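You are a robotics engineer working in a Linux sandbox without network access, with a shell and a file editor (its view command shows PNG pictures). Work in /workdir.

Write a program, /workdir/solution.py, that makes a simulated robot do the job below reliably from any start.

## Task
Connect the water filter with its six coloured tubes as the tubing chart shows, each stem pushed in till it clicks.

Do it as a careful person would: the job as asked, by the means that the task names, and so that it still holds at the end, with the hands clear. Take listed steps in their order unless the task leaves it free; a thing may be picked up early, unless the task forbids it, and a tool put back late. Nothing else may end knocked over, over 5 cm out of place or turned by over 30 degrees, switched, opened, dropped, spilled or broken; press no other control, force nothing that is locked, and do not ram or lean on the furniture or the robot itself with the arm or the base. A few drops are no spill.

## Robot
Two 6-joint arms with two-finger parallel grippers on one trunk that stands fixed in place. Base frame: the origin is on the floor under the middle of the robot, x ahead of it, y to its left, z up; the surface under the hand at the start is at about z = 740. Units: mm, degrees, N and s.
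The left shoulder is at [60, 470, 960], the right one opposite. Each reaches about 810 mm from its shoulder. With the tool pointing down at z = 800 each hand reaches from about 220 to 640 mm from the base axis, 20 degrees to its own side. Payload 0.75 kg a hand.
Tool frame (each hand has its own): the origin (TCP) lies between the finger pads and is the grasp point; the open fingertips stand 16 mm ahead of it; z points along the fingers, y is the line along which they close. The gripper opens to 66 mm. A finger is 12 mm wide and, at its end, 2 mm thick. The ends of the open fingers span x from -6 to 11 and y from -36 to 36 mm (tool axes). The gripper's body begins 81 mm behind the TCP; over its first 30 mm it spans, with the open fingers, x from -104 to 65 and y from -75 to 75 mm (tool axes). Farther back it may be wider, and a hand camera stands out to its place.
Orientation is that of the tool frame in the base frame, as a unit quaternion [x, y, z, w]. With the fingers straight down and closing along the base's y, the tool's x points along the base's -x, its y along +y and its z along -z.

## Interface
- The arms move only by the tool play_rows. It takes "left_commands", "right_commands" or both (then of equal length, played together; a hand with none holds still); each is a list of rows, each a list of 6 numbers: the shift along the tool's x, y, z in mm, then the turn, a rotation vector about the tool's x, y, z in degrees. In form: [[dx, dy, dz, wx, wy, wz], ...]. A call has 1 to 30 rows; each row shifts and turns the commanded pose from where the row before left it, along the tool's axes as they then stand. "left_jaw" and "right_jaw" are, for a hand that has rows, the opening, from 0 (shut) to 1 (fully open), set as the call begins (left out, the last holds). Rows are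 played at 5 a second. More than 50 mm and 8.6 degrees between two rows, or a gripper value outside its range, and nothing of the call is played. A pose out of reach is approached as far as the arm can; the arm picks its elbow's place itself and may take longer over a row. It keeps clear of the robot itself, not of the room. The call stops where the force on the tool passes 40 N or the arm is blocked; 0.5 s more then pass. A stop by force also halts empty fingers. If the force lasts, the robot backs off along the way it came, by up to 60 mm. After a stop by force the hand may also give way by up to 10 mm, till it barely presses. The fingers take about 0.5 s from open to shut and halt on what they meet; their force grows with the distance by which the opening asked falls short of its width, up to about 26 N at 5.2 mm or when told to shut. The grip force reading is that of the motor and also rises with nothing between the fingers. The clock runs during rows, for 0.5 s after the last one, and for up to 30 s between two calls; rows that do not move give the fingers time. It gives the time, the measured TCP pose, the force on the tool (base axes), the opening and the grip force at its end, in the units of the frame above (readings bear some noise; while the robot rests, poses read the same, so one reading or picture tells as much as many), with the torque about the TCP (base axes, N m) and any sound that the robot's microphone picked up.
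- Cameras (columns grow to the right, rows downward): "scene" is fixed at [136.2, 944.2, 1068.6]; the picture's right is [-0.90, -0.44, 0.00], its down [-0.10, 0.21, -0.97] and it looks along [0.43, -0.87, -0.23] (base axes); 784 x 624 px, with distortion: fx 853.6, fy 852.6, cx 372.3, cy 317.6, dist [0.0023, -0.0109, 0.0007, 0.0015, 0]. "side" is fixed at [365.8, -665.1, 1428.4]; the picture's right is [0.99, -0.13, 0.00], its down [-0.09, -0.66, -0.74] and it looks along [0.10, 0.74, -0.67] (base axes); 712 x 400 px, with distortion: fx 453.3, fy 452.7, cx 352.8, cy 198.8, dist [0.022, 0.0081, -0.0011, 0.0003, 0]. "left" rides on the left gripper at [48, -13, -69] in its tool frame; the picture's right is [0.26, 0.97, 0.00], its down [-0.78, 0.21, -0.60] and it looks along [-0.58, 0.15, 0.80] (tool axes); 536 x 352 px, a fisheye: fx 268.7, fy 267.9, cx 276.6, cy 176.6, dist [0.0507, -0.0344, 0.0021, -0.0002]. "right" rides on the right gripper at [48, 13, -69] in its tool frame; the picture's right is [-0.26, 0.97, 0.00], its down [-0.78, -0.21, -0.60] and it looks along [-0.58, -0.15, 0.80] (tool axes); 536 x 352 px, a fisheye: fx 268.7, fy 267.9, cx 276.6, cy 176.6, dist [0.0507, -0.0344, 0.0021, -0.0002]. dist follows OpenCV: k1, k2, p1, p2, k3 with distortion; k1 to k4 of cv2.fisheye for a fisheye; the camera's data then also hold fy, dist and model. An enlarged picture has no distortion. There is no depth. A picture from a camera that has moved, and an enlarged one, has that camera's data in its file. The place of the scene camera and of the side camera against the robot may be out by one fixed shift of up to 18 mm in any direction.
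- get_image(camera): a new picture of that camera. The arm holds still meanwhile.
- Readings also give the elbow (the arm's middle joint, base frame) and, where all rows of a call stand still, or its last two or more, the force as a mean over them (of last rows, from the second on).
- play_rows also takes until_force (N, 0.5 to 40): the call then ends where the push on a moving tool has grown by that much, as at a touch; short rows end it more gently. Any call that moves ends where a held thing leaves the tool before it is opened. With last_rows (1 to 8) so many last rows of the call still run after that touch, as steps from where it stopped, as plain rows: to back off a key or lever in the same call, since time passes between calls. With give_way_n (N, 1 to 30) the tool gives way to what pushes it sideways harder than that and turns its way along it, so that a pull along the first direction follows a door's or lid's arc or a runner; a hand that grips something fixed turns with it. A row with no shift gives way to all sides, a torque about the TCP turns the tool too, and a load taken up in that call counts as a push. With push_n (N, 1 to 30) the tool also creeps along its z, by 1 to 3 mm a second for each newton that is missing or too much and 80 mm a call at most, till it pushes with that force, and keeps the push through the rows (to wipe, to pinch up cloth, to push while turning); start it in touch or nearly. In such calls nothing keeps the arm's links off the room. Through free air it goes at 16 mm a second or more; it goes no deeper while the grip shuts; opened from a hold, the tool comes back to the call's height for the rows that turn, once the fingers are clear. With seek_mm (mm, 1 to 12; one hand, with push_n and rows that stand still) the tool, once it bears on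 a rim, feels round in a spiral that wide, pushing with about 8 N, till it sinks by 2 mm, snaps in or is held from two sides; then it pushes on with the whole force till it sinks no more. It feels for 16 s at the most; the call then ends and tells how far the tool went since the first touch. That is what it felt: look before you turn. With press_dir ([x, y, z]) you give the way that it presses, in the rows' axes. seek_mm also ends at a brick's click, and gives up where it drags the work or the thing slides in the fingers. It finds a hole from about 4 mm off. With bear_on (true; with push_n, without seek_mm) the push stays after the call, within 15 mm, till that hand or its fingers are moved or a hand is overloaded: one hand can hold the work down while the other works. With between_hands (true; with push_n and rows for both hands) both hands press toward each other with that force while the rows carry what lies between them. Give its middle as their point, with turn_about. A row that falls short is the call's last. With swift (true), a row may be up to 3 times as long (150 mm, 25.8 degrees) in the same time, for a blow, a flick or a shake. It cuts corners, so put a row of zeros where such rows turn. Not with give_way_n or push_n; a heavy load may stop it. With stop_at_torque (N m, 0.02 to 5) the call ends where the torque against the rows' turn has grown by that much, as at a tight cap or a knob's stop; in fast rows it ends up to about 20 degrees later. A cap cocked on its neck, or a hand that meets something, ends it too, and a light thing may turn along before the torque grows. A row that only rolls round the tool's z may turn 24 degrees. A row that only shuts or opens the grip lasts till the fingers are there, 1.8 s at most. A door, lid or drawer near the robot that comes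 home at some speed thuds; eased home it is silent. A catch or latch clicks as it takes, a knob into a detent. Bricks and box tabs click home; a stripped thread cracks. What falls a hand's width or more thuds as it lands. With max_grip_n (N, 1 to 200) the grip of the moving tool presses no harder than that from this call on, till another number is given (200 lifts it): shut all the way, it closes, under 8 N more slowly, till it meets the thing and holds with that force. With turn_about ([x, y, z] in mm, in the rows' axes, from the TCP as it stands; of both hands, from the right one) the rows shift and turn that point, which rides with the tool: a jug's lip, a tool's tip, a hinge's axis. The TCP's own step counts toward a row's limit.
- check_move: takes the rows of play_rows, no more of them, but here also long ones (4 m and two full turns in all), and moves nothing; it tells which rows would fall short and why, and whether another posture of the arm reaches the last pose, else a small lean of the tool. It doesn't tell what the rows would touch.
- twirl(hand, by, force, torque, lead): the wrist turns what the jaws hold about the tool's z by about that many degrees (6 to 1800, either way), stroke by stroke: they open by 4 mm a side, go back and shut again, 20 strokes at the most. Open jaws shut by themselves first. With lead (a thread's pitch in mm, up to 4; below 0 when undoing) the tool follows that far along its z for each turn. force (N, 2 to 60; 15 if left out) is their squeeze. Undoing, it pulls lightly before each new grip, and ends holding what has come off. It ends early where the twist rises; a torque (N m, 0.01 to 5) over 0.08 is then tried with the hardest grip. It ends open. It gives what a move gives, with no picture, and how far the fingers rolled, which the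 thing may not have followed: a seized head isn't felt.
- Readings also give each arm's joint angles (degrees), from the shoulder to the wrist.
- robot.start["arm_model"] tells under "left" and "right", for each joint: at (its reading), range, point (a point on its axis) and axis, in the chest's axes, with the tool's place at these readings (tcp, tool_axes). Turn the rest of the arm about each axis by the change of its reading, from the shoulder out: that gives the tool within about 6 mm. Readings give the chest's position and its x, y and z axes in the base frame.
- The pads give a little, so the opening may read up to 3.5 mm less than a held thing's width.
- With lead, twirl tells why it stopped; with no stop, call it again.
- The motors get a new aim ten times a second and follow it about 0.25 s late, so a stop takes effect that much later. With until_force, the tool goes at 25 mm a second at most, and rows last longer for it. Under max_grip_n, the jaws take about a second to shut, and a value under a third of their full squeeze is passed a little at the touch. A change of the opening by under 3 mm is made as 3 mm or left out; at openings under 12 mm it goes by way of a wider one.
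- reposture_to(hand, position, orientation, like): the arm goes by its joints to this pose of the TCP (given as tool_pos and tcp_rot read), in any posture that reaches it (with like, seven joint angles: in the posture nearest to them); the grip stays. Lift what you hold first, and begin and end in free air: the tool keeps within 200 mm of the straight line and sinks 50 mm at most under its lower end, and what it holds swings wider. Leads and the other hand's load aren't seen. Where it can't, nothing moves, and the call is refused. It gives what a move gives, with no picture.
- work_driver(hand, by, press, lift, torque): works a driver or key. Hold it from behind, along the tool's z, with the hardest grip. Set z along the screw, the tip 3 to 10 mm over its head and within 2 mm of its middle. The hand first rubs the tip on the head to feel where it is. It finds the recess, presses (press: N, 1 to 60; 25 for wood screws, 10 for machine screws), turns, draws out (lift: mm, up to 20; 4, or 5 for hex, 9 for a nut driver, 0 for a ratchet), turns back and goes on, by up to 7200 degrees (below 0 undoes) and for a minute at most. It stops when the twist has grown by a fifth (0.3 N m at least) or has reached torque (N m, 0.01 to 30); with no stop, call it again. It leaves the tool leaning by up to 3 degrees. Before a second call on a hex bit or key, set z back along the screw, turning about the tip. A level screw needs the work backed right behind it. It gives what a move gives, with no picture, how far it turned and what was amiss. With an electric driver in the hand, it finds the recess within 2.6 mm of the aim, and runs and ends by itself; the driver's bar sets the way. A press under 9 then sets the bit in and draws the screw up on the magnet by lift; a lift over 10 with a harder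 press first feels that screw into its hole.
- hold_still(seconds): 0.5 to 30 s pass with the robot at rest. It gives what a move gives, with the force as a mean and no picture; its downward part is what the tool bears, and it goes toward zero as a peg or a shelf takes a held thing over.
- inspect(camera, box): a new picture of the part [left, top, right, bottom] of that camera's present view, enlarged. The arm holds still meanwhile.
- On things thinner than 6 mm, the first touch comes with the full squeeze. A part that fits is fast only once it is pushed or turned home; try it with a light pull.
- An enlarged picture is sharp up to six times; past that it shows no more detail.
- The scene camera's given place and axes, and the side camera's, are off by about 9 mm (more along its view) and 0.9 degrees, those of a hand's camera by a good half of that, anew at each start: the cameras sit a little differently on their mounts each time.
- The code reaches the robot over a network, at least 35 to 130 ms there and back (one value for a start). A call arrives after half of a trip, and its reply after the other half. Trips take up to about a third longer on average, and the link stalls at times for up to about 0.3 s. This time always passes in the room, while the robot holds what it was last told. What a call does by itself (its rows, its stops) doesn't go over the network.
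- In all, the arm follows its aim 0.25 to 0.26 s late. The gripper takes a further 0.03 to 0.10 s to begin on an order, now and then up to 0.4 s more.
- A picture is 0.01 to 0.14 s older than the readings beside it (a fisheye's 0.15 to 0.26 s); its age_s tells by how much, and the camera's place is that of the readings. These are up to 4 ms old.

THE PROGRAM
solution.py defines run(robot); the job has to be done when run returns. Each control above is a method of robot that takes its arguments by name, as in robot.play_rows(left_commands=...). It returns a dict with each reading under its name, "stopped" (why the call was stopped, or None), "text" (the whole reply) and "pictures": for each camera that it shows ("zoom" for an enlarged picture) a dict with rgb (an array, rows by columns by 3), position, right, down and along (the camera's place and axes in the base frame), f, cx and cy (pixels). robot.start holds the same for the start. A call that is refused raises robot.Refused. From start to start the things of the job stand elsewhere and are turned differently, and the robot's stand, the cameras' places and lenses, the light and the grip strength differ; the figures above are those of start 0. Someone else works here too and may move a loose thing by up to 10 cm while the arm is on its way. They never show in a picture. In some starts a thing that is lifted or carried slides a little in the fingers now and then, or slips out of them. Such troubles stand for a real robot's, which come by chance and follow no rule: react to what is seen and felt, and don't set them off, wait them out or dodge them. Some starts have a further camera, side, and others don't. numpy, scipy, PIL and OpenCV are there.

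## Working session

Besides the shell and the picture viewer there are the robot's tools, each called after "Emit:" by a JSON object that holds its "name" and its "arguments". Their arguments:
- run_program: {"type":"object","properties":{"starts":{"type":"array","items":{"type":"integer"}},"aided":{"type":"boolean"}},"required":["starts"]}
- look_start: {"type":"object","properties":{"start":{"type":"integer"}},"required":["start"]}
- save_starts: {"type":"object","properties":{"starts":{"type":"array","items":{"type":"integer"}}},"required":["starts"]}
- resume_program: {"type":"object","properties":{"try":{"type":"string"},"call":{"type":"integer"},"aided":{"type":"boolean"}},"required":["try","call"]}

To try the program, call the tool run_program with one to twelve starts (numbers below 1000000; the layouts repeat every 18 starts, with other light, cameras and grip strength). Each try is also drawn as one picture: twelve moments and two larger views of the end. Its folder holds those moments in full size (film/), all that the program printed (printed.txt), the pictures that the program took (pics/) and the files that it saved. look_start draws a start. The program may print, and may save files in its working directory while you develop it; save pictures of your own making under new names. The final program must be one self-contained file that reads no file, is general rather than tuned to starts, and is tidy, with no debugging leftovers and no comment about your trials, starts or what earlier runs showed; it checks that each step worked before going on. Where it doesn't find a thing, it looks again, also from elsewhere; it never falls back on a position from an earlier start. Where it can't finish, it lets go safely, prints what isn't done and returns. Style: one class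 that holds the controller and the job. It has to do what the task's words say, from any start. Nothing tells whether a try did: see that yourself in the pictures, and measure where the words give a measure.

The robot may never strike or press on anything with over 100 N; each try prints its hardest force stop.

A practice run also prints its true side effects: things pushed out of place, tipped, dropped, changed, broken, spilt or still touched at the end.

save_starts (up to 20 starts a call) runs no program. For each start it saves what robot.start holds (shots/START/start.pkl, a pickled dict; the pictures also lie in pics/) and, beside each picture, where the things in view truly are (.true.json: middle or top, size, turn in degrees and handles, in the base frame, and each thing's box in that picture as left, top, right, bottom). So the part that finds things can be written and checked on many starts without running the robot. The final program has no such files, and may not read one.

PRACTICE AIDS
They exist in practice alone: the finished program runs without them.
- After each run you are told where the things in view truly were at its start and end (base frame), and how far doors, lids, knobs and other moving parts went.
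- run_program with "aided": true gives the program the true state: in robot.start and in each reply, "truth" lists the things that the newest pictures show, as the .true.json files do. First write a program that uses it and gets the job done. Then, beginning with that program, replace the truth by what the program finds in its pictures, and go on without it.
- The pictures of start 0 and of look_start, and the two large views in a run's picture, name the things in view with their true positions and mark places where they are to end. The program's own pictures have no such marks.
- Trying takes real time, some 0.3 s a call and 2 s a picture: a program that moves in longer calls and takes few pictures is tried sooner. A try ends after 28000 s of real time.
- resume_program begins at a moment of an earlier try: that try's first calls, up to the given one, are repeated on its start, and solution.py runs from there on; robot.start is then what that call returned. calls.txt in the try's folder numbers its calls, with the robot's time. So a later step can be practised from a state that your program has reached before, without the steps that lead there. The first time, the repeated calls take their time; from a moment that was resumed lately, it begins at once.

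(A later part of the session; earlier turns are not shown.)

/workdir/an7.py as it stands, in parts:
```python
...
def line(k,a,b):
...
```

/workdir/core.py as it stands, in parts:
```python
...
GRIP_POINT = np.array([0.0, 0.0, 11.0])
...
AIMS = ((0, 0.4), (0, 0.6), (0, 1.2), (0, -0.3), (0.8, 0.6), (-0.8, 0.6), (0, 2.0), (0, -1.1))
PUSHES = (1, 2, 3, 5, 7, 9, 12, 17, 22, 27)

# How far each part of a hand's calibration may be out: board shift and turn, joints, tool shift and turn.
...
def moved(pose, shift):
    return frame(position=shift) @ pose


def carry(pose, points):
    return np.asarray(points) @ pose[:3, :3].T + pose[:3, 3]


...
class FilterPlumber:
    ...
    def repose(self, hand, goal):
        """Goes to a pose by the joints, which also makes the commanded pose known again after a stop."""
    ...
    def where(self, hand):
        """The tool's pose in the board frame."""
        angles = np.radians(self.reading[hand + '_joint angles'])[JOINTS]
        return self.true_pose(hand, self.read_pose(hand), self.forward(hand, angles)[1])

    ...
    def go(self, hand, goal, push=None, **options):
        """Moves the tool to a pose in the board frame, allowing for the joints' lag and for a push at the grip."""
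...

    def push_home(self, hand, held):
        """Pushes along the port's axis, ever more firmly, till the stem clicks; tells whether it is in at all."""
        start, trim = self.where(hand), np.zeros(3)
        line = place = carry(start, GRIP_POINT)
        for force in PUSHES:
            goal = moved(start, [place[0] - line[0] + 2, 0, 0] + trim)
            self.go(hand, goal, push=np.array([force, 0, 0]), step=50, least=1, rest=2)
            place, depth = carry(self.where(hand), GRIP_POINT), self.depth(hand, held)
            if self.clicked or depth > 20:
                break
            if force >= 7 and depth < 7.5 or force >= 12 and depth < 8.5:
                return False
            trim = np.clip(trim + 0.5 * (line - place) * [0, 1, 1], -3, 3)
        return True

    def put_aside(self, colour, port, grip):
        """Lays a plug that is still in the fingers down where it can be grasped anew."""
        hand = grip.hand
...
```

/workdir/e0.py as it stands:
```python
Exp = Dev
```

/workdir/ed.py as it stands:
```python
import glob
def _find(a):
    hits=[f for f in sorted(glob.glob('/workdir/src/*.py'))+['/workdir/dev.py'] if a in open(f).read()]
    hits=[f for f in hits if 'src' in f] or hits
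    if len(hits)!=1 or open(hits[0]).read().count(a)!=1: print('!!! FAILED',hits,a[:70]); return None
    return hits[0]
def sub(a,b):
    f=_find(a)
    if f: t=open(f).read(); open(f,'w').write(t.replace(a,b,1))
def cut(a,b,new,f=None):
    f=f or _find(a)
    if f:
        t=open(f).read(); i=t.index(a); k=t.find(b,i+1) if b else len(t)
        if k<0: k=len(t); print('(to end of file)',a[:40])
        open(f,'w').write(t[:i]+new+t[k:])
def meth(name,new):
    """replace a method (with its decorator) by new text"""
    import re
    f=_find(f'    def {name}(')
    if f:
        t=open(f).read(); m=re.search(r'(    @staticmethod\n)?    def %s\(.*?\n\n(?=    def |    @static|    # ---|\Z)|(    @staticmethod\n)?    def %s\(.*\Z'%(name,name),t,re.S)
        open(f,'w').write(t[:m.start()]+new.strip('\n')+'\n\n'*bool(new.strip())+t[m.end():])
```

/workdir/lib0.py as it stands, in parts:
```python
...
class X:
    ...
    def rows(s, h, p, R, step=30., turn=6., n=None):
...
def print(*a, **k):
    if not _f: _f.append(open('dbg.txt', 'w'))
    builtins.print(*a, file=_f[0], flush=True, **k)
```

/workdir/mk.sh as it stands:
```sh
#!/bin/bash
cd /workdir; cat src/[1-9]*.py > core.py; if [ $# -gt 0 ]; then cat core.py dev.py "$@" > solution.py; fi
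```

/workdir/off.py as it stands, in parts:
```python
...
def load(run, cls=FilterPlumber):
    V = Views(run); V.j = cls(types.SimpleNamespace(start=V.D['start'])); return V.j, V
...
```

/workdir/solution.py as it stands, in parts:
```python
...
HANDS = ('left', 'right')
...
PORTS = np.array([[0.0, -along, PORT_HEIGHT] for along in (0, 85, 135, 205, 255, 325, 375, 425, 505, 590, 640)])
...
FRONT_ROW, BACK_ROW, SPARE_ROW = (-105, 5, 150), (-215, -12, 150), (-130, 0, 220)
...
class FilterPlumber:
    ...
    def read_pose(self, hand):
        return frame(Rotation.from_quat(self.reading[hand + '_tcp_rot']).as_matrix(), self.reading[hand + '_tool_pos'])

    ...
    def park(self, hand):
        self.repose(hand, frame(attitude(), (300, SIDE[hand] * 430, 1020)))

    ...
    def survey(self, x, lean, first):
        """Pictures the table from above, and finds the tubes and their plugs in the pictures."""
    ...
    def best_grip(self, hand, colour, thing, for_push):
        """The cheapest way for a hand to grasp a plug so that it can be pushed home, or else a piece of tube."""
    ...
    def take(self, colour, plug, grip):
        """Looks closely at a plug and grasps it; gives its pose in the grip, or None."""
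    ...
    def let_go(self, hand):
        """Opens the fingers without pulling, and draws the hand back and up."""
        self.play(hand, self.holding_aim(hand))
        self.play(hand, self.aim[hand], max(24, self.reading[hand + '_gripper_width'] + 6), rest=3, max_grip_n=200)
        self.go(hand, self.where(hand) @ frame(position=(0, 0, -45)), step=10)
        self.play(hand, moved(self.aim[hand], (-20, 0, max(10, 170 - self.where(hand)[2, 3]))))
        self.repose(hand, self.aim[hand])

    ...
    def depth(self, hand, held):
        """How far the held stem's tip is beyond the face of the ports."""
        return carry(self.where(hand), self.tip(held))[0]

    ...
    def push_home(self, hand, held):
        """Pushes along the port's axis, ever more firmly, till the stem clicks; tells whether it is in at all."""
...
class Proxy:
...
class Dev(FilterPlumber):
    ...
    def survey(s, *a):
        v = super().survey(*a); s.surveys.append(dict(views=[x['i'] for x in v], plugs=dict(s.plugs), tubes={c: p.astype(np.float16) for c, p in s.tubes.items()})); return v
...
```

```bash
cd /workdir && cat > mk15.py <<'E'
import sys, base64, pickle, glob
import numpy as np
def plain(x):
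    if isinstance(x, np.ndarray): return ('ND', x.tolist())
    if isinstance(x, dict): return {k: plain(v) for k, v in x.items()}
    if isinstance(x, (list, tuple)): return [plain(v) for v in x]
    if isinstance(x, np.generic): return x.item()
    return x
C = plain(pickle.load(open(glob.glob(f'runs/041_start{sys.argv[1]}/C.pkl')[0], 'rb')))
open('e15.py', 'w').write(f'CAL = {C!r}\n' + '''
def back(x):
    if isinstance(x, tuple): return np.array(x[1])
    if isinstance(x, dict): return {k: back(v) for k, v in x.items()}
    if isinstance(x, list): return [back(v) for v in x]
    return x
def run(robot):
    C = back(CAL); P = Proxy(robot); now = robot.start
    for p in C['start']['pictures'].values(): p['rgb'] = np.zeros(p['rgb'], np.uint8)
    P.start = C['start']; s = Dev(P); s.surveys = []
    s.mount, s.calibration, s.sightings, s.wood = C['mount'], C['calibration'], C['sightings'], C['wood']
    s.reading = now; s.aim = {h: s.read_pose(h) for h in HANDS}
    for h in HANDS: s.park(h)
    s.seated = set(range(11)) - {7}
    s.survey(*FRONT_ROW)
    plug = np.r_[PORTS[7] - [14, 0, 0], 0, 0]
    g = min(s.best_grip(h, 'black', plug, True) for h in HANDS); print(g)
    s.clicked = False; held = s.take('black', plug, g); print('held', held, 'click on taking', s.clicked)
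    if held is not None:
        print('depth before', s.depth(g.hand, held)); s.push_home(g.hand, held)
        print('depth pushed', s.depth(g.hand, held), 'force', s.reading[g.hand + '_force'], 'click', s.clicked)
    s.let_go(g.hand); s.park(g.hand); print('click by the end', s.clicked)
    print({w for _, _, r in P.calls for w in r['text'].split('\\n') if 'sound' in w.lower() or 'heard' in w.lower()})
''')
E
python3 mk15.py 1010 && ./mk.sh e15.py && python3 -c "import ast;ast.parse(open('solution.py').read())" && wc -c solution.py
```

```text
151909 solution.py
```

Emit:
{"name": "resume_program", "arguments": {"try": "039_start1010", "call": 909, "aided": true}}

```text
start 1010: the program ran to its end; ended at 1262 s after 43 calls; force stops 4, the hardest at 40 N; side effects: none; picture: runs/042_start1010/film.png
truly, at the start (base frame, mm): red tube middle [347.0, 108.0, 744.0]; red stem plug middle [406.0, 190.0, 747.0], turned -54.0 degrees; red stem plug middle [433.0, 156.0, 747.0], turned -43.0 degrees; white tube middle [267.0, 308.0, 744.0]; white stem plug middle [371.0, 302.0, 747.0], turned -113.0 degrees; white stem plug middle [345.0, 239.0, 747.0], turned -113.0 degrees; green tube middle [323.0, -217.0, 746.0]; green stem plug middle [411.0, -164.0, 748.0], turned -78.0 degrees; green stem plug middle [427.0, -229.0, 748.0], turned -78.0 degrees; blue tube middle [328.0, -51.0, 746.0]; blue stem plug middle [410.0, 15.0, 752.0], turned 143.0 degrees; blue stem plug middle [429.0, -2.0, 750.0], turned 105.0 degrees; black tube middle [387.0, -162.0, 744.0]; black stem plug middle [484.0, -125.0, 747.0], turned -88.0 degrees; black stem plug middle [486.0, -193.0, 747.0], turned -88.0 degrees; yellow tube middle [372.0, -437.0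, 752.0]
truly, at the end (base frame, mm): red tube middle [419.0, 226.0, 774.0]; red stem plug middle [516.0, 270.0, 785.0], turned -90.0 degrees; red stem plug middle [517.0, 185.0, 785.0], turned -90.0 degrees; white tube middle [419.0, 97.0, 773.0]; white stem plug middle [516.0, 135.0, 785.0], turned -90.0 degrees; white stem plug middle [517.0, 65.0, 785.0], turned -90.0 degrees; green tube middle [420.0, -21.0, 773.0]; green stem plug middle [517.0, 15.0, 785.0], turned -92.0 degrees; green stem plug middle [517.0, -55.0, 785.0], turned -90.0 degrees; blue tube middle [415.0, -213.0, 775.0]; blue stem plug middle [516.0, -320.0, 785.0], turned 89.0 degrees; blue stem plug middle [517.0, -105.0, 785.0], turned 91.0 degrees; black tube middle [427.0, -169.0, 778.0]; black stem plug middle [517.0, -155.0, 785.0], turned -90.0 degrees; black stem plug middle [516.0, -235.0, 785.0], turned -91.0 degrees; yellow tube middle [419.0, -415.0, 766.0]
Grip(cost=np.float64(0.9161862710939399), hand='right', lean=18, roll=0, shift=-2.5, opening=26, entry=0)
held [  1.51  -0.   -13.02   0.    -0.32] click on taking False
depth before 17.828946202667932
depth pushed 19.460133741883062 force [-0.5, 0.8, 4.5] click False
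click by the end False
set()
```

```bash
cd /workdir && cat > a_gap.py <<'E'
import pickle, glob, numpy as np, collections
first=True; rows=[]
OFF=np.array([0,85,135,205,255,325,375,425,505,590,640])
for d in sorted(glob.glob('runs/03[5-7]_*')):
    D=pickle.load(open(d+'/D.pkl','rb'))
    if first:
        first=False
        print([t for t in D['calls'][-3][2].get('truth',[]) if 'plug' in str(t)][:1])
        for n,k,r in D['calls']:
            if 'click' in r['text'] or 'snap' in r['text']:
                print([l[:200] for l in r['text'].split('\n') if 'click' in l or 'snap' in l]); break
    hist=collections.defaultdict(list)
    for i,(n,k,r) in enumerate(D['calls']):
        for t in r.get('truth') or []:
            if 'stem plug' in t.get('name',t.get('what','')):
                m=t.get('middle')
                if m is not None and abs(m[2]-785)<1.2 and abs((m[0]-17+25)%50-25)<4: hist[round(m[1]/5)*5].append((i,m[0]))
    for y,h in hist.items():
        xs=[x for _,x in h]; gap=[round((17-x+25)%50-25,1) for x in xs]
        if len(gap)>6:
            rows.append(gap[-1])
            if gap[-1]>=1.4:
                ch=[(h[j][0],gap[j]) for j in range(len(gap)) if j==0 or abs(gap[j]-gap[j-1])>0.15]
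                print(d,y,ch[:10])
print(collections.Counter(np.round(rows,1)).most_common())
E
python3 a_gap.py
python3 - <<'E'
s=open('/workdir/mk15.py').read()
a=s.index("    s.seated = set(range(11)) - {7}"); b=s.index("''')\n", a)
s=s[:a]+'''    for colour, port in (('black', 7), ('blue', 9), ('green', 4)):
        s.seated = set(range(11)) - {port}
        s.survey(*FRONT_ROW)
        plug = np.r_[PORTS[port] - [14, 0, 0], 0, 0]
        g = min(s.best_grip(h, colour, plug, True) for h in HANDS); h = g.hand
        s.clicked = False; held = s.take(colour, plug, g); print(colour, port, h, held is not None)
        if held is not None:
            start = s.where(h); line = place = carry(start, GRIP_POINT); out = []
            for f in (1, 2, 3, 4, 5, 7, 9, 11, 13, 15, 18, 22, 27):
                s.go(h, moved(start, [place[0] - line[0], 0, 0]), push=np.array([-f, 0, 0]), step=50, least=1, rest=2)
                place = carry(s.where(h), GRIP_POINT)
                out.append(f'{f}:{line[0] - place[0]:.1f}' + 'C' * s.clicked + '!' * bool(s.reading['stopped']))
                if line[0] - place[0] > 9: break
            print(' '.join(out))
        s.let_go(h); s.repose(h, s.aim[h])
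    s.park(s.active)
'''+s[b:]
open('/workdir/mk16.py','w').write(s.replace('e15.py','e16.py'))
E
python3 mk16.py 1010 && ./mk.sh e16.py
```

```text
[{'name': 'red stem plug', 'centre': [567.0, 420.0, 785.0], 'size': [15.0, 15.0, 40.0], 'yaw': -89.0, 'tilt': 90, 'foot_top_z': [776.0, 794.0]}]
['heard: snap']
[]
```

Emit:
{"name": "resume_program", "arguments": {"try": "039_start1010", "call": 909, "aided": true}}

```text
start 1010: the program ran to its end; ended at 1381 s after 136 calls; force stops 0; side effects: none; picture: runs/043_start1010/film.png
truly, at the start (base frame, mm): red tube middle [347.0, 108.0, 744.0]; red stem plug middle [406.0, 190.0, 747.0], turned -54.0 degrees; red stem plug middle [433.0, 156.0, 747.0], turned -43.0 degrees; white tube middle [267.0, 308.0, 744.0]; white stem plug middle [371.0, 302.0, 747.0], turned -113.0 degrees; white stem plug middle [345.0, 239.0, 747.0], turned -113.0 degrees; green tube middle [323.0, -217.0, 746.0]; green stem plug middle [411.0, -164.0, 748.0], turned -78.0 degrees; green stem plug middle [427.0, -229.0, 748.0], turned -78.0 degrees; blue tube middle [328.0, -51.0, 746.0]; blue stem plug middle [410.0, 15.0, 752.0], turned 143.0 degrees; blue stem plug middle [429.0, -2.0, 750.0], turned 105.0 degrees; black tube middle [387.0, -162.0, 744.0]; black stem plug middle [484.0, -125.0, 747.0], turned -88.0 degrees; black stem plug middle [486.0, -193.0, 747.0], turned -88.0 degrees; yellow tube middle [372.0, -437.0, 752.0]
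truly, at the end (base frame, mm): red tube middle [419.0, 226.0, 774.0]; red stem plug middle [516.0, 270.0, 785.0], turned -90.0 degrees; red stem plug middle [517.0, 185.0, 785.0], turned -90.0 degrees; white tube middle [419.0, 97.0, 773.0]; white stem plug middle [516.0, 135.0, 785.0], turned -90.0 degrees; white stem plug middle [517.0, 65.0, 785.0], turned -90.0 degrees; green tube middle [419.0, -22.0, 772.0]; green stem plug middle [515.0, 15.0, 785.0], turned -91.0 degrees; green stem plug middle [517.0, -55.0, 785.0], turned -90.0 degrees; blue tube middle [414.0, -213.0, 775.0]; blue stem plug middle [514.0, -320.0, 785.0], turned 89.0 degrees; blue stem plug middle [517.0, -105.0, 785.0], turned 91.0 degrees; black tube middle [424.0, -171.0, 778.0]; black stem plug middle [511.0, -155.0, 784.0], turned -89.0 degrees; black stem plug middle [516.0, -235.0, 785.0], turned -91.0 degrees; yellow tube middle [419.0, -415.0, 766.0]
black 7 right True
1:-0.0 2:0.0 3:0.0 4:-0.1 5:-0.1 7:-0.0 9:-0.0 11:-0.0 13:-0.0 15:0.1 18:0.3 22:1.2 27:4.1
blue 9 right True
1:-0.3 2:-0.3 3:-0.3 4:-0.2 5:-0.2 7:-0.3 9:-0.3 11:-0.2 13:-0.2 15:-0.1 18:-0.1 22:0.7 27:2.2
green 4 left True
1:-0.1 2:-0.1 3:-0.2 4:-0.0 5:-0.1 7:-0.1 9:-0.0 11:0.1 13:0.1 15:0.1 18:0.2 22:0.5 27:1.3
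```

```bash
cd /workdir && cat > a_gap.py <<'E'
import pickle, glob, numpy as np, collections, sys
rows=[]; atclick=[]
for d in sorted(glob.glob(sys.argv[1])):
    D=pickle.load(open(d+'/D.pkl','rb'))
    hist=collections.defaultdict(list); snaps=[i for i,(n,k,r) in enumerate(D['calls']) if 'snap' in r['text']]
    for i,(n,k,r) in enumerate(D['calls']):
        for t in r.get('truth') or []:
            if 'stem plug' in t['name']:
                m=t['centre']
                if abs(m[2]-785)<1.2 and abs((m[0]-17+25)%50-25)<4 and m[0]>455: hist[t['name'][:5],round(m[1]/5)*5].append((i,m[0]))
    face=max(x for h in hist.values() for _,x in h)
    for y,h in hist.items():
        h=[(i,x) for i,x in h if x>face-6]
        gap=[round((17-x+25)%50-25,1) for _,x in h]
        if len(gap)>1:
            rows.append((gap[0],gap[-1]))
            if max(gap)>=2 or gap[-1]>gap[0]:
                ch=[(h[j][0],gap[j]) for j in range(len(gap)) if j==0 or abs(gap[j]-gap[j-1])>0.15]
                print(d,y,ch[:10],'snaps',[s for s in snaps if abs(s-h[0][0])<40])
print(sorted(collections.Counter(rows).items()))
E
python3 a_gap.py 'runs/03[5-7]_*'
```

```text
runs/035_start43 ('black', -5) [(497, 3.0), (498, 1.0)] snaps [498]
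runs/035_start43 ('black', -85) [(551, 2.0), (552, 0.0)] snaps [552]
runs/035_start43 ('blue ', -170) [(638, 3.0), (639, 1.0)] snaps [639]
runs/035_start43 ('green', 95) [(793, 3.0), (794, 2.0), (795, 0.0)] snaps [795]
runs/035_start43 ('green', 165) [(848, 3.0), (849, 0.0)] snaps [849]
runs/035_start43 ('white', 215) [(902, 2.0), (903, 0.0)] snaps [903]
runs/035_start43 ('white', 285) [(957, 3.0), (958, 2.0), (959, 0.0)] snaps [959]
runs/035_start43 ('red s', 335) [(1023, 2.0), (1024, 0.0)] snaps [1024]
runs/035_start43 ('red s', 420) [(1076, 2.0), (1077, 0.0)] snaps [1077]
runs/035_start47 ('black', -55) [(373, 2.0), (374, 0.0)] snaps [374]
runs/035_start47 ('black', -135) [(426, 3.0), (427, 1.0), (428, 0.0)] snaps [427]
runs/035_start47 ('blue ', -220) [(479, 2.0), (480, 0.0)] snaps [480]
runs/035_start47 ('green', 45) [(586, 2.0), (587, 0.0)] snaps [587]
runs/035_start47 ('green', 115) [(639, 3.0), (640, 0.0)] snaps [640]
runs/035_start47 ('white', 165) [(691, 2.0), (692, 0.0)] snaps [692]
runs/035_start47 ('red s', 285) [(797, 2.0), (798, 0.0)] snaps [798]
runs/035_start48 ('black', 45) [(421, 2.0), (422, 0.0)] snaps [422]
runs/035_start48 ('black', -35) [(473, 3.0), (474, 0.0)] snaps [474]
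runs/035_start48 ('blue ', -120) [(558, 2.0)] snaps [558]
runs/035_start48 ('green', 145) [(692, 2.0), (693, 0.0)] snaps [693]
runs/035_start48 ('green', 215) [(745, 2.0), (746, 0.0)] snaps [746]
runs/035_start48 ('white', 335) [(893, 3.0), (894, 1.0)] snaps [894]
runs/035_start48 ('red s', 470) [(999, 2.0), (1000, 0.0)] snaps [1000]
runs/035_start49 ('black', 45) [(353, 2.0), (354, 1.0)] snaps [354]
runs/035_start49 ('black', -35) [(406, 3.0), (442, 2.0), (446, 1.0)] snaps []
runs/035_start49 ('blue ', -120) [(532, 2.0), (533, 0.0)] snaps [533]
runs/035_start49 ('blue ', 95) [(900, 3.0), (901, 2.0), (940, 0.0)] snaps []
runs/035_start49 ('green', 145) [(753, 2.0), (754, 0.0)] snaps [754]
runs/035_start49 ('green', 215) [(808, 2.0), (809, 0.0)] snaps [809]
runs/035_start49 ('white', 265) [(993, 2.0), (994, 0.0)] snaps [994]
runs/035_start49 ('white', 335) [(1045, 2.0), (1046, 0.0)] snaps [1046]
runs/035_start49 ('red s', 470) [(1153, 2.0), (1154, 0.0)] snaps [1154]
runs/035_start50 ('black', -55) [(372, 3.0), (373, 0.0)] snaps [373]
runs/035_start50 ('black', -135) [(425, 3.0), (426, 0.0)] snaps [426]
runs/035_start50 ('green', 115) [(783, 2.0), (784, 0.0)] snaps [784]
runs/035_start50 ('white', 165) [(838, 2.0), (839, 0.0)] snaps [839]
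runs/035_start50 ('white', 235) [(892, 3.0), (893, 0.0)] snaps [893]
runs/035_start50 ('red s', 285) [(946, 3.0), (947, 0.0)] snaps [947]
runs/035_start50 ('red s', 370) [(998, 3.0), (999, 0.0)] snaps [999]
runs/035_start55 ('black', -55) [(372, 3.0), (373, 0.0)] snaps [373]
runs/035_start55 ('blue ', -5) [(542, 2.0), (543, 0.0)] snaps [543]
runs/035_start55 ('green', 45) [(595, 3.0), (596, 0.0)] snaps [596]
runs/035_start55 ('green', 115) [(648, 3.0), (649, 0.0)] snaps [649]
runs/035_start55 ('white', 165) [(701, 3.0), (702, 0.0)] snaps [702]
runs/035_start55 ('white', 235) [(757, 2.0), (758, 0.0)] snaps [758]
runs/035_start56 ('black', -155) [(364, 2.0), (365, 0.0)] snaps [365]
runs/035_start56 ('black', -235) [(416, 3.0), (417, 0.0)] snaps [417]
runs/035_start56 ('blue ', -320) [(469, 2.0), (470, 0.0)] snaps [470]
runs/035_start56 ('blue ', -105) [(577, 3.0), (578, 1.0)] snaps [578]
runs/035_start56 ('green', -55) [(631, 2.0), (632, 0.0)] snaps [632]
runs/035_start56 ('green', 15) [(693, 2.0), (694, 0.0)] snaps [694]
runs/035_start56 ('white', 65) [(828, 3.0), (829, 2.0), (830, 0.0)] snaps [830]
runs/035_start56 ('white', 135) [(882, 3.0), (883, 0.0)] snaps [883]
runs/035_start56 ('red s', 185) [(945, 2.0), (946, 0.0)] snaps [946]
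runs/035_start56 ('red s', 270) [(999, 2.0), (1000, 0.0)] snaps [1000]
runs/035_start59 ('black', -5) [(541, 2.0), (542, 0.0)] snaps [542]
runs/035_start59 ('blue ', -170) [(653, 2.0), (654, 0.0)] snaps [654]
runs/035_start59 ('blue ', 45) [(706, 2.0), (707, 0.0)] snaps [707]
runs/035_start59 ('green', 95) [(769, 2.0), (770, 1.0)] snaps [769]
runs/035_start59 ('green', 165) [(823, 2.0), (824, 0.0)] snaps [824]
runs/035_start59 ('white', 215) [(876, 2.0), (877, 0.0)] snaps [877]
runs/035_start59 ('red s', 335) [(980, 3.0), (981, 0.0)] snaps [981]
runs/035_start59 ('red s', 420) [(1032, 3.0), (1033, 0.0)] snaps [1033]
runs/036_start57 ('black', -55) [(370, 2.0), (371, 0.0)] snaps [371]
runs/036_start57 ('white', 165) [(700, 2.0), (701, 0.0)] snaps [701]
runs/036_start57 ('red s', 285) [(983, 2.0), (984, 0.0)] snaps [984]
runs/036_start57 ('red s', 370) [(1037, 3.0), (1038, 0.0)] snaps [1038]
runs/036_start58 ('white', 165) [(903, 2.0), (904, 0.0)] snaps [904]
runs/036_start58 ('white', 235) [(955, 2.0), (956, 0.0)] snaps [956]
runs/036_start58 ('red s', 370) [(1062, 2.0), (1063, 0.0)] snaps [1063]
runs/036_start60 ('black', -55) [(363, 3.0), (364, 1.0)] snaps [364]
runs/036_start60 ('black', -135) [(427, 3.0), (428, 0.0)] snaps [428]
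runs/036_start60 ('blue ', -220) [(481, 2.0), (482, 0.0)] snaps [482]
runs/036_start60 ('blue ', -5) [(533, 3.0), (534, 2.0), (535, 0.0)] snaps [535]
runs/036_start60 ('white', 165) [(695, 3.0), (696, 0.0)] snaps [696]
runs/036_start60 ('red s', 285) [(802, 3.0), (803, 1.0)] snaps [803]
runs/036_start60 ('red s', 370) [(855, 3.0), (856, 0.0)] snaps [856]
runs/036_start61 ('black', -5) [(486, 3.0), (487, 1.0), (488, 0.0)] snaps [487]
runs/036_start61 ('blue ', -170) [(637, 2.0), (638, 0.0)] snaps [638]
runs/036_start61 ('green', 95) [(690, 2.0), (691, 0.0)] snaps [691]
runs/036_start61 ('blue ', 45) [(846, 2.0), (847, 0.0)] snaps [847]
runs/036_start61 ('white', 215) [(955, 2.0), (956, 0.0)] snaps [956]
runs/036_start61 ('white', 285) [(1008, 3.0), (1009, 0.0)] snaps [1009]
runs/036_start61 ('red s', 335) [(1061, 3.0), (1062, 0.0)] snaps [1062]
runs/036_start61 ('red s', 420) [(1116, 3.0), (1117, 2.0), (1118, 0.0)] snaps [1118]
runs/036_start62 ('black', -105) [(323, 2.0), (324, 0.0)] snaps [324]
runs/036_start62 ('black', -185) [(375, 2.0), (376, 0.0)] snaps [376]
runs/036_start62 ('blue ', -270) [(429, 2.0), (430, 0.0)] snaps [430]
runs/036_start62 ('blue ', -55) [(482, 2.0), (483, 0.0)] snaps [483]
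runs/036_start62 ('green', -5) [(535, 2.0), (536, 0.0)] snaps [536]
runs/036_start62 ('green', 65) [(597, 3.0), (598, 1.0)] snaps [598]
runs/036_start62 ('white', 115) [(651, 3.0), (652, 0.0)] snaps [652]
runs/036_start62 ('red s', 235) [(759, 2.0), (760, 0.0)] snaps [760]
runs/036_start63 ('black', -5) [(277, 3.0), (278, 0.0)] snaps [278]
runs/036_start63 ('blue ', -170) [(426, 3.0), (427, 0.0)] snaps [427]
runs/036_start64 ('black', -55) [(495, 3.0), (496, 0.0)] snaps [496]
runs/036_start64 ('black', -135) [(562, 2.0), (563, 0.0)] snaps [563]
runs/036_start64 ('blue ', -220) [(632, 3.0), (686, 0.0)] snaps []
runs/036_start64 ('blue ', -5) [(808, 3.0), (809, 0.0)] snaps [809]
runs/036_start64 ('white', 235) [(1141, 2.0), (1142, 0.0)] snaps [1142]
runs/036_start64 ('red s', 285) [(1197, 3.0), (1198, 2.0), (1234, 1.0)] snaps [1234]
runs/036_start64 ('red s', 370) [(1328, 3.0), (1329, 2.0)] snaps [1365]
runs/036_start65 ('black', -55) [(381, 2.0), (382, 0.0)] snaps [382]
runs/036_start65 ('black', -135) [(433, 2.0), (434, 1.0), (435, 0.0)] snaps [434]
runs/036_start65 ('blue ', -220) [(489, 2.0), (490, 1.0), (523, 0.0)] snaps [490]
runs/036_start65 ('green', 45) [(1102, 2.0), (1103, 0.0)] snaps [1103]
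runs/036_start65 ('white', 165) [(1408, 2.0), (1409, 0.0)] snaps [1409]
runs/036_start65 ('white', 235) [(1582, 3.0), (1583, 0.0)] snaps [1583]
runs/036_start65 ('red s', 285) [(1714, 3.0), (1715, 0.0)] snaps [1715]
runs/036_start65 ('red s', 370) [(1889, 3.0), (1890, 0.0)] snaps [1890]
runs/036_start66 ('black', 45) [(504, 2.0), (505, 0.0)] snaps [505]
runs/036_start66 ('black', -35) [(573, 3.0), (574, 0.0)] snaps [574]
runs/036_start66 ('blue ', -120) [(788, 3.0), (789, 0.0)] snaps [789]
runs/036_start66 ('blue ', 95) [(846, 3.0), (847, 0.0)] snaps [847]
runs/036_start66 ('green', 145) [(900, 2.0), (901, 0.0)] snaps [901]
runs/036_start66 ('green', 215) [(954, 2.0), (955, 0.0)] snaps [955]
runs/036_start66 ('white', 265) [(1024, 3.0), (1025, 0.0)] snaps [1025]
runs/036_start66 ('red s', 385) [(1132, 2.0), (1133, 0.0)] snaps [1133]
runs/036_start66 ('red s', 470) [(1185, 2.0), (1186, 0.0)] snaps [1186]
runs/036_start67 ('black', 45) [(343, 3.0), (344, 1.0)] snaps [344]
runs/036_start67 ('black', -35) [(405, 2.0), (442, 1.0)] snaps [442]
runs/036_start67 ('blue ', 95) [(703, 2.0), (704, 0.0)] snaps [704]
runs/036_start67 ('green', 215) [(811, 2.0), (812, 0.0)] snaps [812]
runs/036_start67 ('white', 335) [(918, 2.0), (919, 0.0)] snaps [919]
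runs/036_start67 ('red s', 385) [(970, 3.0), (971, 1.0)] snaps [971]
runs/036_start67 ('red s', 470) [(1022, 2.0), (1023, 0.0)] snaps [1023]
runs/036_start68 ('black', -55) [(368, 2.0), (369, 0.0)] snaps [369]
runs/036_start68 ('blue ', -220) [(473, 3.0), (474, 1.0)] snaps [474]
runs/036_start68 ('blue ', -5) [(552, 3.0), (553, 0.0)] snaps [553]
runs/036_start68 ('green', 45) [(605, 2.0), (606, 0.0)] snaps [606]
runs/036_start68 ('white', 165) [(926, 3.0), (927, 2.0), (928, 0.0)] snaps [928]
runs/036_start68 ('white', 235) [(981, 3.0), (982, 0.0)] snaps [982]
runs/036_start68 ('red s', 285) [(1035, 3.0), (1036, 1.0)] snaps [1036]
runs/036_start69 ('black', -155) [(372, 2.0), (373, 0.0)] snaps [373]
runs/036_start69 ('black', -235) [(425, 3.0), (426, 0.0)] snaps [426]
runs/036_start69 ('blue ', -320) [(480, 3.0), (481, 0.0)] snaps [481]
runs/036_start69 ('blue ', -105) [(543, 3.0), (544, 2.0), (545, 0.0)] snaps [545]
runs/036_start69 ('green', -55) [(632, 2.0), (633, 0.0)] snaps [633]
runs/036_start69 ('green', 15) [(685, 3.0), (686, 0.0)] snaps [686]
runs/036_start69 ('white', 65) [(740, 2.0), (741, 0.0)] snaps [741]
runs/036_start69 ('red s', 185) [(905, 2.0), (906, 0.0)] snaps [906]
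runs/036_start69 ('red s', 270) [(958, 3.0), (959, 1.0)] snaps [959]
runs/037_start64 ('blue ', -5) [(649, 3.0), (650, 0.0)] snaps [650]
runs/037_start64 ('green', 115) [(789, 2.0), (790, 0.0)] snaps [790]
runs/037_start64 ('white', 235) [(918, 3.0), (919, 0.0)] snaps [919]
runs/037_start64 ('red s', 285) [(972, 2.0), (973, 0.0)] snaps [973]
runs/037_start64 ('red s', 370) [(1027, 3.0), (1028, 1.0)] snaps [1028]
runs/037_start65 ('black', -135) [(442, 3.0), (443, 2.0), (444, 0.0)] snaps [444]
runs/037_start65 ('blue ', -220) [(496, 2.0), (497, 1.0)] snaps [497]
runs/037_start65 ('blue ', -5) [(551, 3.0), (552, 0.0)] snaps [552]
runs/037_start65 ('green', 45) [(614, 3.0), (615, 0.0)] snaps [615]
runs/037_start65 ('green', 115) [(669, 3.0), (670, 0.0)] snaps [670]
runs/037_start65 ('white', 165) [(722, 2.0), (723, 1.0)] snaps [722]
runs/037_start65 ('white', 235) [(774, 2.0), (775, 0.0)] snaps [775]
runs/037_start65 ('red s', 285) [(826, 3.0), (827, 0.0)] snaps [827]
runs/037_start65 ('red s', 370) [(881, 2.0), (882, 0.0)] snaps [882]
runs/037_start66 ('black', 45) [(471, 1.0), (474, 2.0)] snaps [471]
runs/037_start66 ('black', -35) [(522, 2.0), (523, 0.0)] snaps [523]
runs/037_start66 ('blue ', -120) [(587, 2.0), (588, 0.0)] snaps [588]
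runs/037_start66 ('blue ', 95) [(639, 2.0), (640, 0.0)] snaps [640]
runs/037_start66 ('green', 215) [(746, 2.0), (747, 0.0)] snaps [747]
runs/037_start66 ('white', 265) [(801, 2.0), (802, 0.0)] snaps [802]
runs/037_start66 ('white', 335) [(855, 2.0), (856, 0.0)] snaps [856]
runs/037_start66 ('red s', 470) [(972, 2.0), (973, 0.0)] snaps [973]
runs/037_start67 ('black', -35) [(486, 3.0), (487, 1.0)] snaps [487]
runs/037_start67 ('blue ', -120) [(575, 2.0), (576, 1.0)] snaps [575]
runs/037_start67 ('blue ', 95) [(641, 2.0), (642, 0.0)] snaps [642]
runs/037_start67 ('white', 265) [(842, 2.0), (843, 0.0)] snaps [843]
runs/037_start67 ('white', 335) [(896, 2.0), (897, 0.0)] snaps [897]
runs/037_start67 ('red s', 385) [(950, 3.0), (951, 0.0)] snaps [951]
runs/037_start67 ('red s', 470) [(1002, 3.0), (1003, 0.0)] snaps [1003]
runs/037_start70 ('black', -135) [(407, 2.0), (408, 1.0)] snaps [407]
runs/037_start70 ('blue ', -220) [(459, 2.0), (460, 0.0)] snaps [460]
runs/037_start70 ('green', 45) [(563, 2.0), (564, 1.0)] snaps [563]
runs/037_start70 ('green', 115) [(614, 3.0), (615, 1.0)] snaps [615]
runs/037_start70 ('white', 165) [(668, 2.0), (669, 1.0)] snaps [668]
runs/037_start70 ('white', 235) [(719, 3.0), (720, 2.0), (721, 0.0)] snaps [721]
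runs/037_start70 ('red s', 370) [(824, 3.0), (825, 1.0)] snaps [825]
runs/037_start71 ('blue ', -5) [(689, 2.0), (690, 0.0)] snaps [690]
runs/037_start71 ('green', 115) [(797, 2.0), (798, 1.0)] snaps [798]
runs/037_start71 ('white', 165) [(851, 3.0), (852, 0.0)] snaps [852]
runs/037_start71 ('white', 235) [(905, 2.0), (906, 0.0)] snaps [906]
runs/037_start71 ('red s', 285) [(958, 3.0), (959, 1.0)] snaps [959]
runs/037_start71 ('red s', 370) [(1013, 2.0), (1014, 0.0)] snaps [1014]
runs/037_start72 ('black', -85) [(442, 2.0), (443, 0.0)] snaps [443]
runs/037_start72 ('blue ', -170) [(494, 2.0), (495, 0.0)] snaps [495]
runs/037_start72 ('blue ', 45) [(550, 2.0), (551, 0.0)] snaps [551]
runs/037_start72 ('green', 95) [(624, 2.0), (625, 0.0)] snaps [625]
runs/037_start72 ('white', 215) [(731, 3.0), (732, 0.0)] snaps [732]
runs/037_start72 ('red s', 335) [(840, 2.0), (841, 0.0)] snaps [841]
runs/037_start72 ('red s', 420) [(894, 3.0), (895, 0.0)] snaps [895]
runs/037_start73 ('black', -55) [(380, 2.0), (381, 0.0)] snaps [381]
runs/037_start73 ('blue ', -220) [(485, 3.0), (486, 0.0)] snaps [486]
runs/037_start73 ('blue ', -5) [(773, 3.0), (774, 0.0)] snaps [774]
runs/037_start73 ('green', 45) [(688, 2.0), (689, 0.0)] snaps [689]
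runs/037_start73 ('red s', 285) [(984, 3.0), (985, 0.0)] snaps [985]
runs/037_start74 ('black', -155) [(422, 2.0), (423, 0.0)] snaps [423]
runs/037_start74 ('black', -235) [(474, 3.0), (475, 1.0), (476, 0.0)] snaps [475]
runs/037_start74 ('blue ', -105) [(592, 3.0), (593, 0.0)] snaps [593]
runs/037_start74 ('green', -55) [(673, 2.0), (674, 0.0)] snaps [674]
runs/037_start74 ('white', 65) [(778, 3.0), (779, 0.0)] snaps [779]
runs/037_start74 ('red s', 185) [(887, 3.0), (888, 0.0)] snaps [888]
runs/037_start75 ('black', -55) [(376, 2.0), (377, 0.0)] snaps [377]
runs/037_start75 ('black', -135) [(429, 2.0), (430, 0.0)] snaps [430]
runs/037_start75 ('blue ', -220) [(484, 2.0), (485, 0.0)] snaps [485]
runs/037_start75 ('blue ', -5) [(549, 3.0), (550, 0.0)] snaps [550]
runs/037_start75 ('green', 45) [(600, 3.0), (601, 2.0), (602, 0.0)] snaps [602]
runs/037_start75 ('green', 115) [(654, 3.0), (655, 0.0)] snaps [655]
runs/037_start75 ('red s', 285) [(979, 3.0), (980, 0.0)] snaps [980]
runs/037_start76 ('black', -55) [(558, 2.0), (559, 0.0)] snaps [559]
runs/037_start76 ('green', 45) [(773, 2.0), (774, 0.0)] snaps [774]
runs/037_start76 ('red s', 285) [(1019, 2.0), (1020, 0.0)] snaps [1020]
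runs/037_start77 ('black', -5) [(614, 2.0), (615, 0.0), (651, 1.0)] snaps [615]
runs/037_start77 ('black', -85) [(704, 3.0), (705, 2.0), (745, 1.0), (746, 0.0)] snaps []
runs/037_start77 ('blue ', -170) [(834, 3.0), (835, 0.0)] snaps [835]
runs/037_start77 ('green', 95) [(944, 3.0), (945, 1.0)] snaps [945]
runs/037_start77 ('green', 165) [(999, 2.0), (1000, 0.0)] snaps [1000]
runs/037_start77 ('white', 285) [(1106, 3.0), (1107, 0.0)] snaps [1107]
runs/037_start77 ('red s', 335) [(1161, 3.0), (1162, 2.0), (1163, 0.0)] snaps [1163]
runs/037_start77 ('red s', 420) [(1214, 2.0), (1215, 0.0)] snaps [1215]
[((0.0, 0.0), 46), ((1.0, 0.0), 7), ((1.0, 1.0), 47), ((1.0, 2.0), 1), ((2.0, 0.0), 108), ((2.0, 1.0), 11), ((2.0, 2.0), 1), ((3.0, 0.0), 78), ((3.0, 1.0), 20), ((3.0, 2.0), 1)]
```

```bash
cd /workdir && for a in "035_start48 558" "037_start66 471" "036_start64 1365" "037_start70 563" "037_start70 668" "037_start65 722"; do set -- $a; echo "== $a"; awk -v c=$2 '{b[NR]=$0} /^RESULT/{ if ($NF>=c && !d) {d=1; for(i=NR-8;i<=NR;i++) print b[i]} }' runs/$1/dbg.txt | cut -c1-140; done; echo; grep -h CLICK runs/03[5-7]_*/dbg.txt | awk '{n[$2]++; s[$2]+=$12} END{for(k in n) print k, n[k], s[k]/n[k]}' | sort -n; cat sum.py
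```

```text
== 035_start48 558
     gap -1 tip 0.8 -0.3 0.0 F -15 -10 1
     gap -5 tip 4.1 0.1 -0.4 F -16 -10 2
     gap -8 tip 6.9 0.4 -0.8 F -17 -13 3
      push 1 tip 9.2 0.3 -0.9 grip 2.3 -0.2 0.1 F -18 -12 3 
      push 2 tip 11.2 0.1 -0.8 grip 4.3 -0.3 0.2 F -18 -11 3 
      push 3 tip 12.5 0.2 -1.0 grip 5.6 -0.1 0.2 F -22 -13 4 
      push 5 tip 13.4 0.3 -1.0 grip 6.5 -0.1 0.1 F -21 -11 5 
      push 7 tip 16.5 0.3 -0.8 grip 9.6 -0.1 0.2 F -26 -13 3 CLICK
RESULT blue 9 True call 564
== 037_start66 471
      push 1 tip 6.9 -0.6 -1.3 grip 0.9 -0.2 -0.4 F -17 13 4 
      push 2 tip 7.8 -0.4 -1.1 grip 1.8 -0.0 -0.2 F -17 13 4 
      push 3 tip 8.4 -0.6 -1.3 grip 2.4 -0.2 -0.3 F -19 14 3 
      push 5 tip 10.2 -0.2 -1.1 grip 4.1 0.1 -0.2 F -15 8 2 
      push 7 tip 12.4 -0.3 -1.1 grip 6.4 0.1 -0.2 F -21 12 1 
      push 9 tip 13.7 -0.4 -1.4 grip 7.7 -0.1 -0.5 F -26 14 2 
      push 12 tip 14.8 -0.1 -1.3 grip 8.8 0.2 -0.3 F -25 10 2 
      push 17 tip 17.5 -0.1 -1.0 grip 11.5 0.2 -0.1 F -34 14 2 CLICK
RESULT black 7 True call 477
== 036_start64 1365
  v364 take red -12.9 -0.9 44.9 1.8 -0.5 fit 0.77
  v365 take red -12.8 -0.7 44.6 2.5 -0.9 fit 0.70
  grip 13.7 call 1361
      push 1 tip 15.2 0.0 -1.0 grip -0.0 -0.0 -0.1 F -17 5 7 
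      push 2 tip 15.0 0.1 -1.2 grip -0.2 -0.0 -0.2 F -17 4 9 
      push 3 tip 15.0 0.1 -1.1 grip -0.2 -0.0 -0.1 F -21 5 7 
      push 5 tip 15.0 0.1 -1.2 grip -0.2 -0.0 -0.2 F -18 2 9 
      push 7 tip 15.1 -0.1 -1.3 grip -0.1 -0.1 -0.2 F -25 5 6 CLICK
RESULT red 0 True call 1371
== 037_start70 563
     gap -8 tip 5.9 -0.3 -1.0 F -14 10 5
      push 1 tip 7.0 -0.3 -0.6 grip 1.1 -0.1 0.5 F -17 10 6 
      push 2 tip 7.9 -0.3 -0.8 grip 2.0 0.0 0.4 F -20 12 6 
      push 3 tip 9.7 -0.2 -0.9 grip 3.8 0.1 0.3 F -16 9 6 
      push 5 tip 11.6 -0.2 -0.8 grip 5.7 0.1 0.3 F -22 11 5 
      push 7 tip 12.9 -0.4 -0.8 grip 7.0 -0.1 0.5 F -28 13 6 
      push 9 tip 13.9 -0.6 -1.0 grip 8.0 -0.2 0.3 F -28 13 8 
      push 12 tip 16.5 -0.4 -1.1 grip 10.6 -0.1 0.1 F -32 12 6 CLICK
RESULT green 5 True call 569
== 037_start70 668
     gap -8 tip 5.8 0.0 -0.5 F -17 9 2
      push 1 tip 6.1 0.1 -0.4 grip 0.2 0.1 0.2 F -17 9 2 
      push 2 tip 6.8 -0.0 -0.5 grip 1.0 -0.1 0.2 F -19 10 3 
      push 3 tip 7.2 -0.1 -0.6 grip 1.4 -0.1 0.3 F -17 8 2 
      push 5 tip 9.8 0.3 -0.4 grip 4.0 0.2 0.3 F -18 8 2 
      push 7 tip 11.7 0.1 -0.3 grip 5.9 0.1 0.4 F -18 6 2 
      push 9 tip 13.4 0.2 -0.5 grip 7.6 0.1 0.4 F -23 8 3 
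      push 12 tip 16.4 0.1 -0.4 grip 10.5 -0.1 0.3 F -29 10 2 CLICK
RESULT white 3 True call 674
== 037_start65 722
     gap -5 tip 4.9 -0.1 -0.2 F -19 10 4
     gap -8 tip 6.3 -0.1 -0.3 F -18 11 3
      push 1 tip 7.8 0.0 -0.4 grip 1.5 0.2 -0.0 F -20 11 3 
      push 2 tip 9.5 -0.2 -0.2 grip 3.2 -0.1 0.1 F -20 11 3 
      push 3 tip 10.2 0.0 -0.3 grip 4.0 0.0 0.3 F -23 11 3 
      push 5 tip 11.0 -0.3 -0.5 grip 4.8 -0.3 0.1 F -18 7 3 
      push 7 tip 12.0 0.3 -0.5 grip 5.7 0.2 -0.0 F -25 10 3 
      push 9 tip 14.9 0.1 -0.3 grip 8.6 0.1 0.1 F -23 8 1 CLICK
RESULT white 3 True call 728

1 1 -22
5 2 -22.5
7 12 -22.75
9 71 -24.9155
12 85 -27.6941
17 129 -31.938
22 44 -33.0909
27 7 -30.2857
# one line per run: the steps and how they ended
import sys,re
for run in sys.argv[1:]:
    T=open(run+'/dbg.txt').read().split('STEP ')[1:]; out=[]
    if 'Traceback' in open(run+'/dbg.txt').read(): out.append('EXC')
    for s in T:
        k=s.split()[0]; m=re.search(r'(CONNECT|SHIFT|MOVE) (\w+) port (-?\d+) cost (\S+)',s); ro='!REOPEN' if 'REOPENED' in s else ''
        if not m: out.append(f'{k}:-{ro}'); continue
        g=re.search(r'  grip ([\d.]+) call',s); n=len(re.findall('gap -5',s)); U='U' if 'UNREACH' in s else ''
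        g=(list(re.finditer(r'  grip ([\d.]+) call',s)) or [None])[-1]; U+='S'*('STOP' in s)+'T'*('THUD' in s)
        if m[1]!='CONNECT': r='' if g and float(g[1])>3 and float(g[1])<7.5 else f'(w{g[1] if g else "-"})'; out.append(f'{k}:{m[1][0].lower()}{m[2][:3]}{m[3]}{r}{U}{ro}')
        else:
            ok='True call' in s
            why='' if ok else '(nofit)' if not g and 'STOP' not in s else '(stop)' if not g else f'(w{g[1]})' if not 11<float(g[1])<16.5 else '(push)' if 'push' in s else '(enter)' if n else '(held)' if 'held' in s else '(lift)'
            out.append(f'{k}:{m[2][:3].upper() if ok else m[2][:3]}{m[3]}{"x%d"%n if n>1 else ""}{why}{U}{ro}')
    print(run[5:],' '.join(out))
```

```bash
cd /workdir && cp -r src src_ctx10 && cp core.py core_ctx10.py && cat > e_.py <<'E'
from ed import *
sub("PUSHES = (1, 2, 3, 5, 7, 9, 12, 17, 22, 27)\n",
    "PUSHES = (1, 2, 3, 5, 7, 9, 12, 17, 22, 27, 27)\nFOLLOW_THROUGH = 17  # the least force of the push after the click, which comes just short of the port's bottom\n")
meth('push_home', '''    def push_home(self, hand, held):
        """Pushes ever more firmly till the stem clicks, and then once more; tells whether it is in the port at all."""
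        start, trim, force = self.where(hand), np.zeros(3), 0
        line = place = carry(start, GRIP_POINT)
        for firmer in PUSHES:
            heard = self.clicked
            force = max(force, FOLLOW_THROUGH) if heard else firmer
            goal = moved(start, [place[0] - line[0] + 2, 0, 0] + trim)
            self.go(hand, goal, push=np.array([force, 0, 0]), step=50, least=1, rest=2)
            place, depth = carry(self.where(hand), GRIP_POINT), self.depth(hand, held)
            if heard or depth > 20:
                break
            if force >= 7 and depth < 7.5 or force >= 12 and depth < 8.5:
                return False
            trim = np.clip(trim + 0.5 * (line - place) * [0, 1, 1], -3, 3)
        return True
''')
E
python3 e_.py && ./mk.sh e0.py && diff core_ctx10.py core.py; awk 'length>120' core.py | wc -l
```

```text
64c64,65
< PUSHES = (1, 2, 3, 5, 7, 9, 12, 17, 22, 27)
---
> PUSHES = (1, 2, 3, 5, 7, 9, 12, 17, 22, 27, 27)
> FOLLOW_THROUGH = 17  # the least force of the push after the click, which comes just short of the port's bottom
1284,1285c1285,1286
<         """Pushes along the port's axis, ever more firmly, till the stem clicks; tells whether it is in at all."""
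<         start, trim = self.where(hand), np.zeros(3)
---
>         """Pushes ever more firmly till the stem clicks, and then once more; tells whether it is in the port at all."""
>         start, trim, force = self.where(hand), np.zeros(3), 0
1287c1288,1290
<         for force in PUSHES:
---
>         for firmer in PUSHES:
>             heard = self.clicked
>             force = max(force, FOLLOW_THROUGH) if heard else firmer
1291c1294
<             if self.clicked or depth > 20:
---
>             if heard or depth > 20:
0
```

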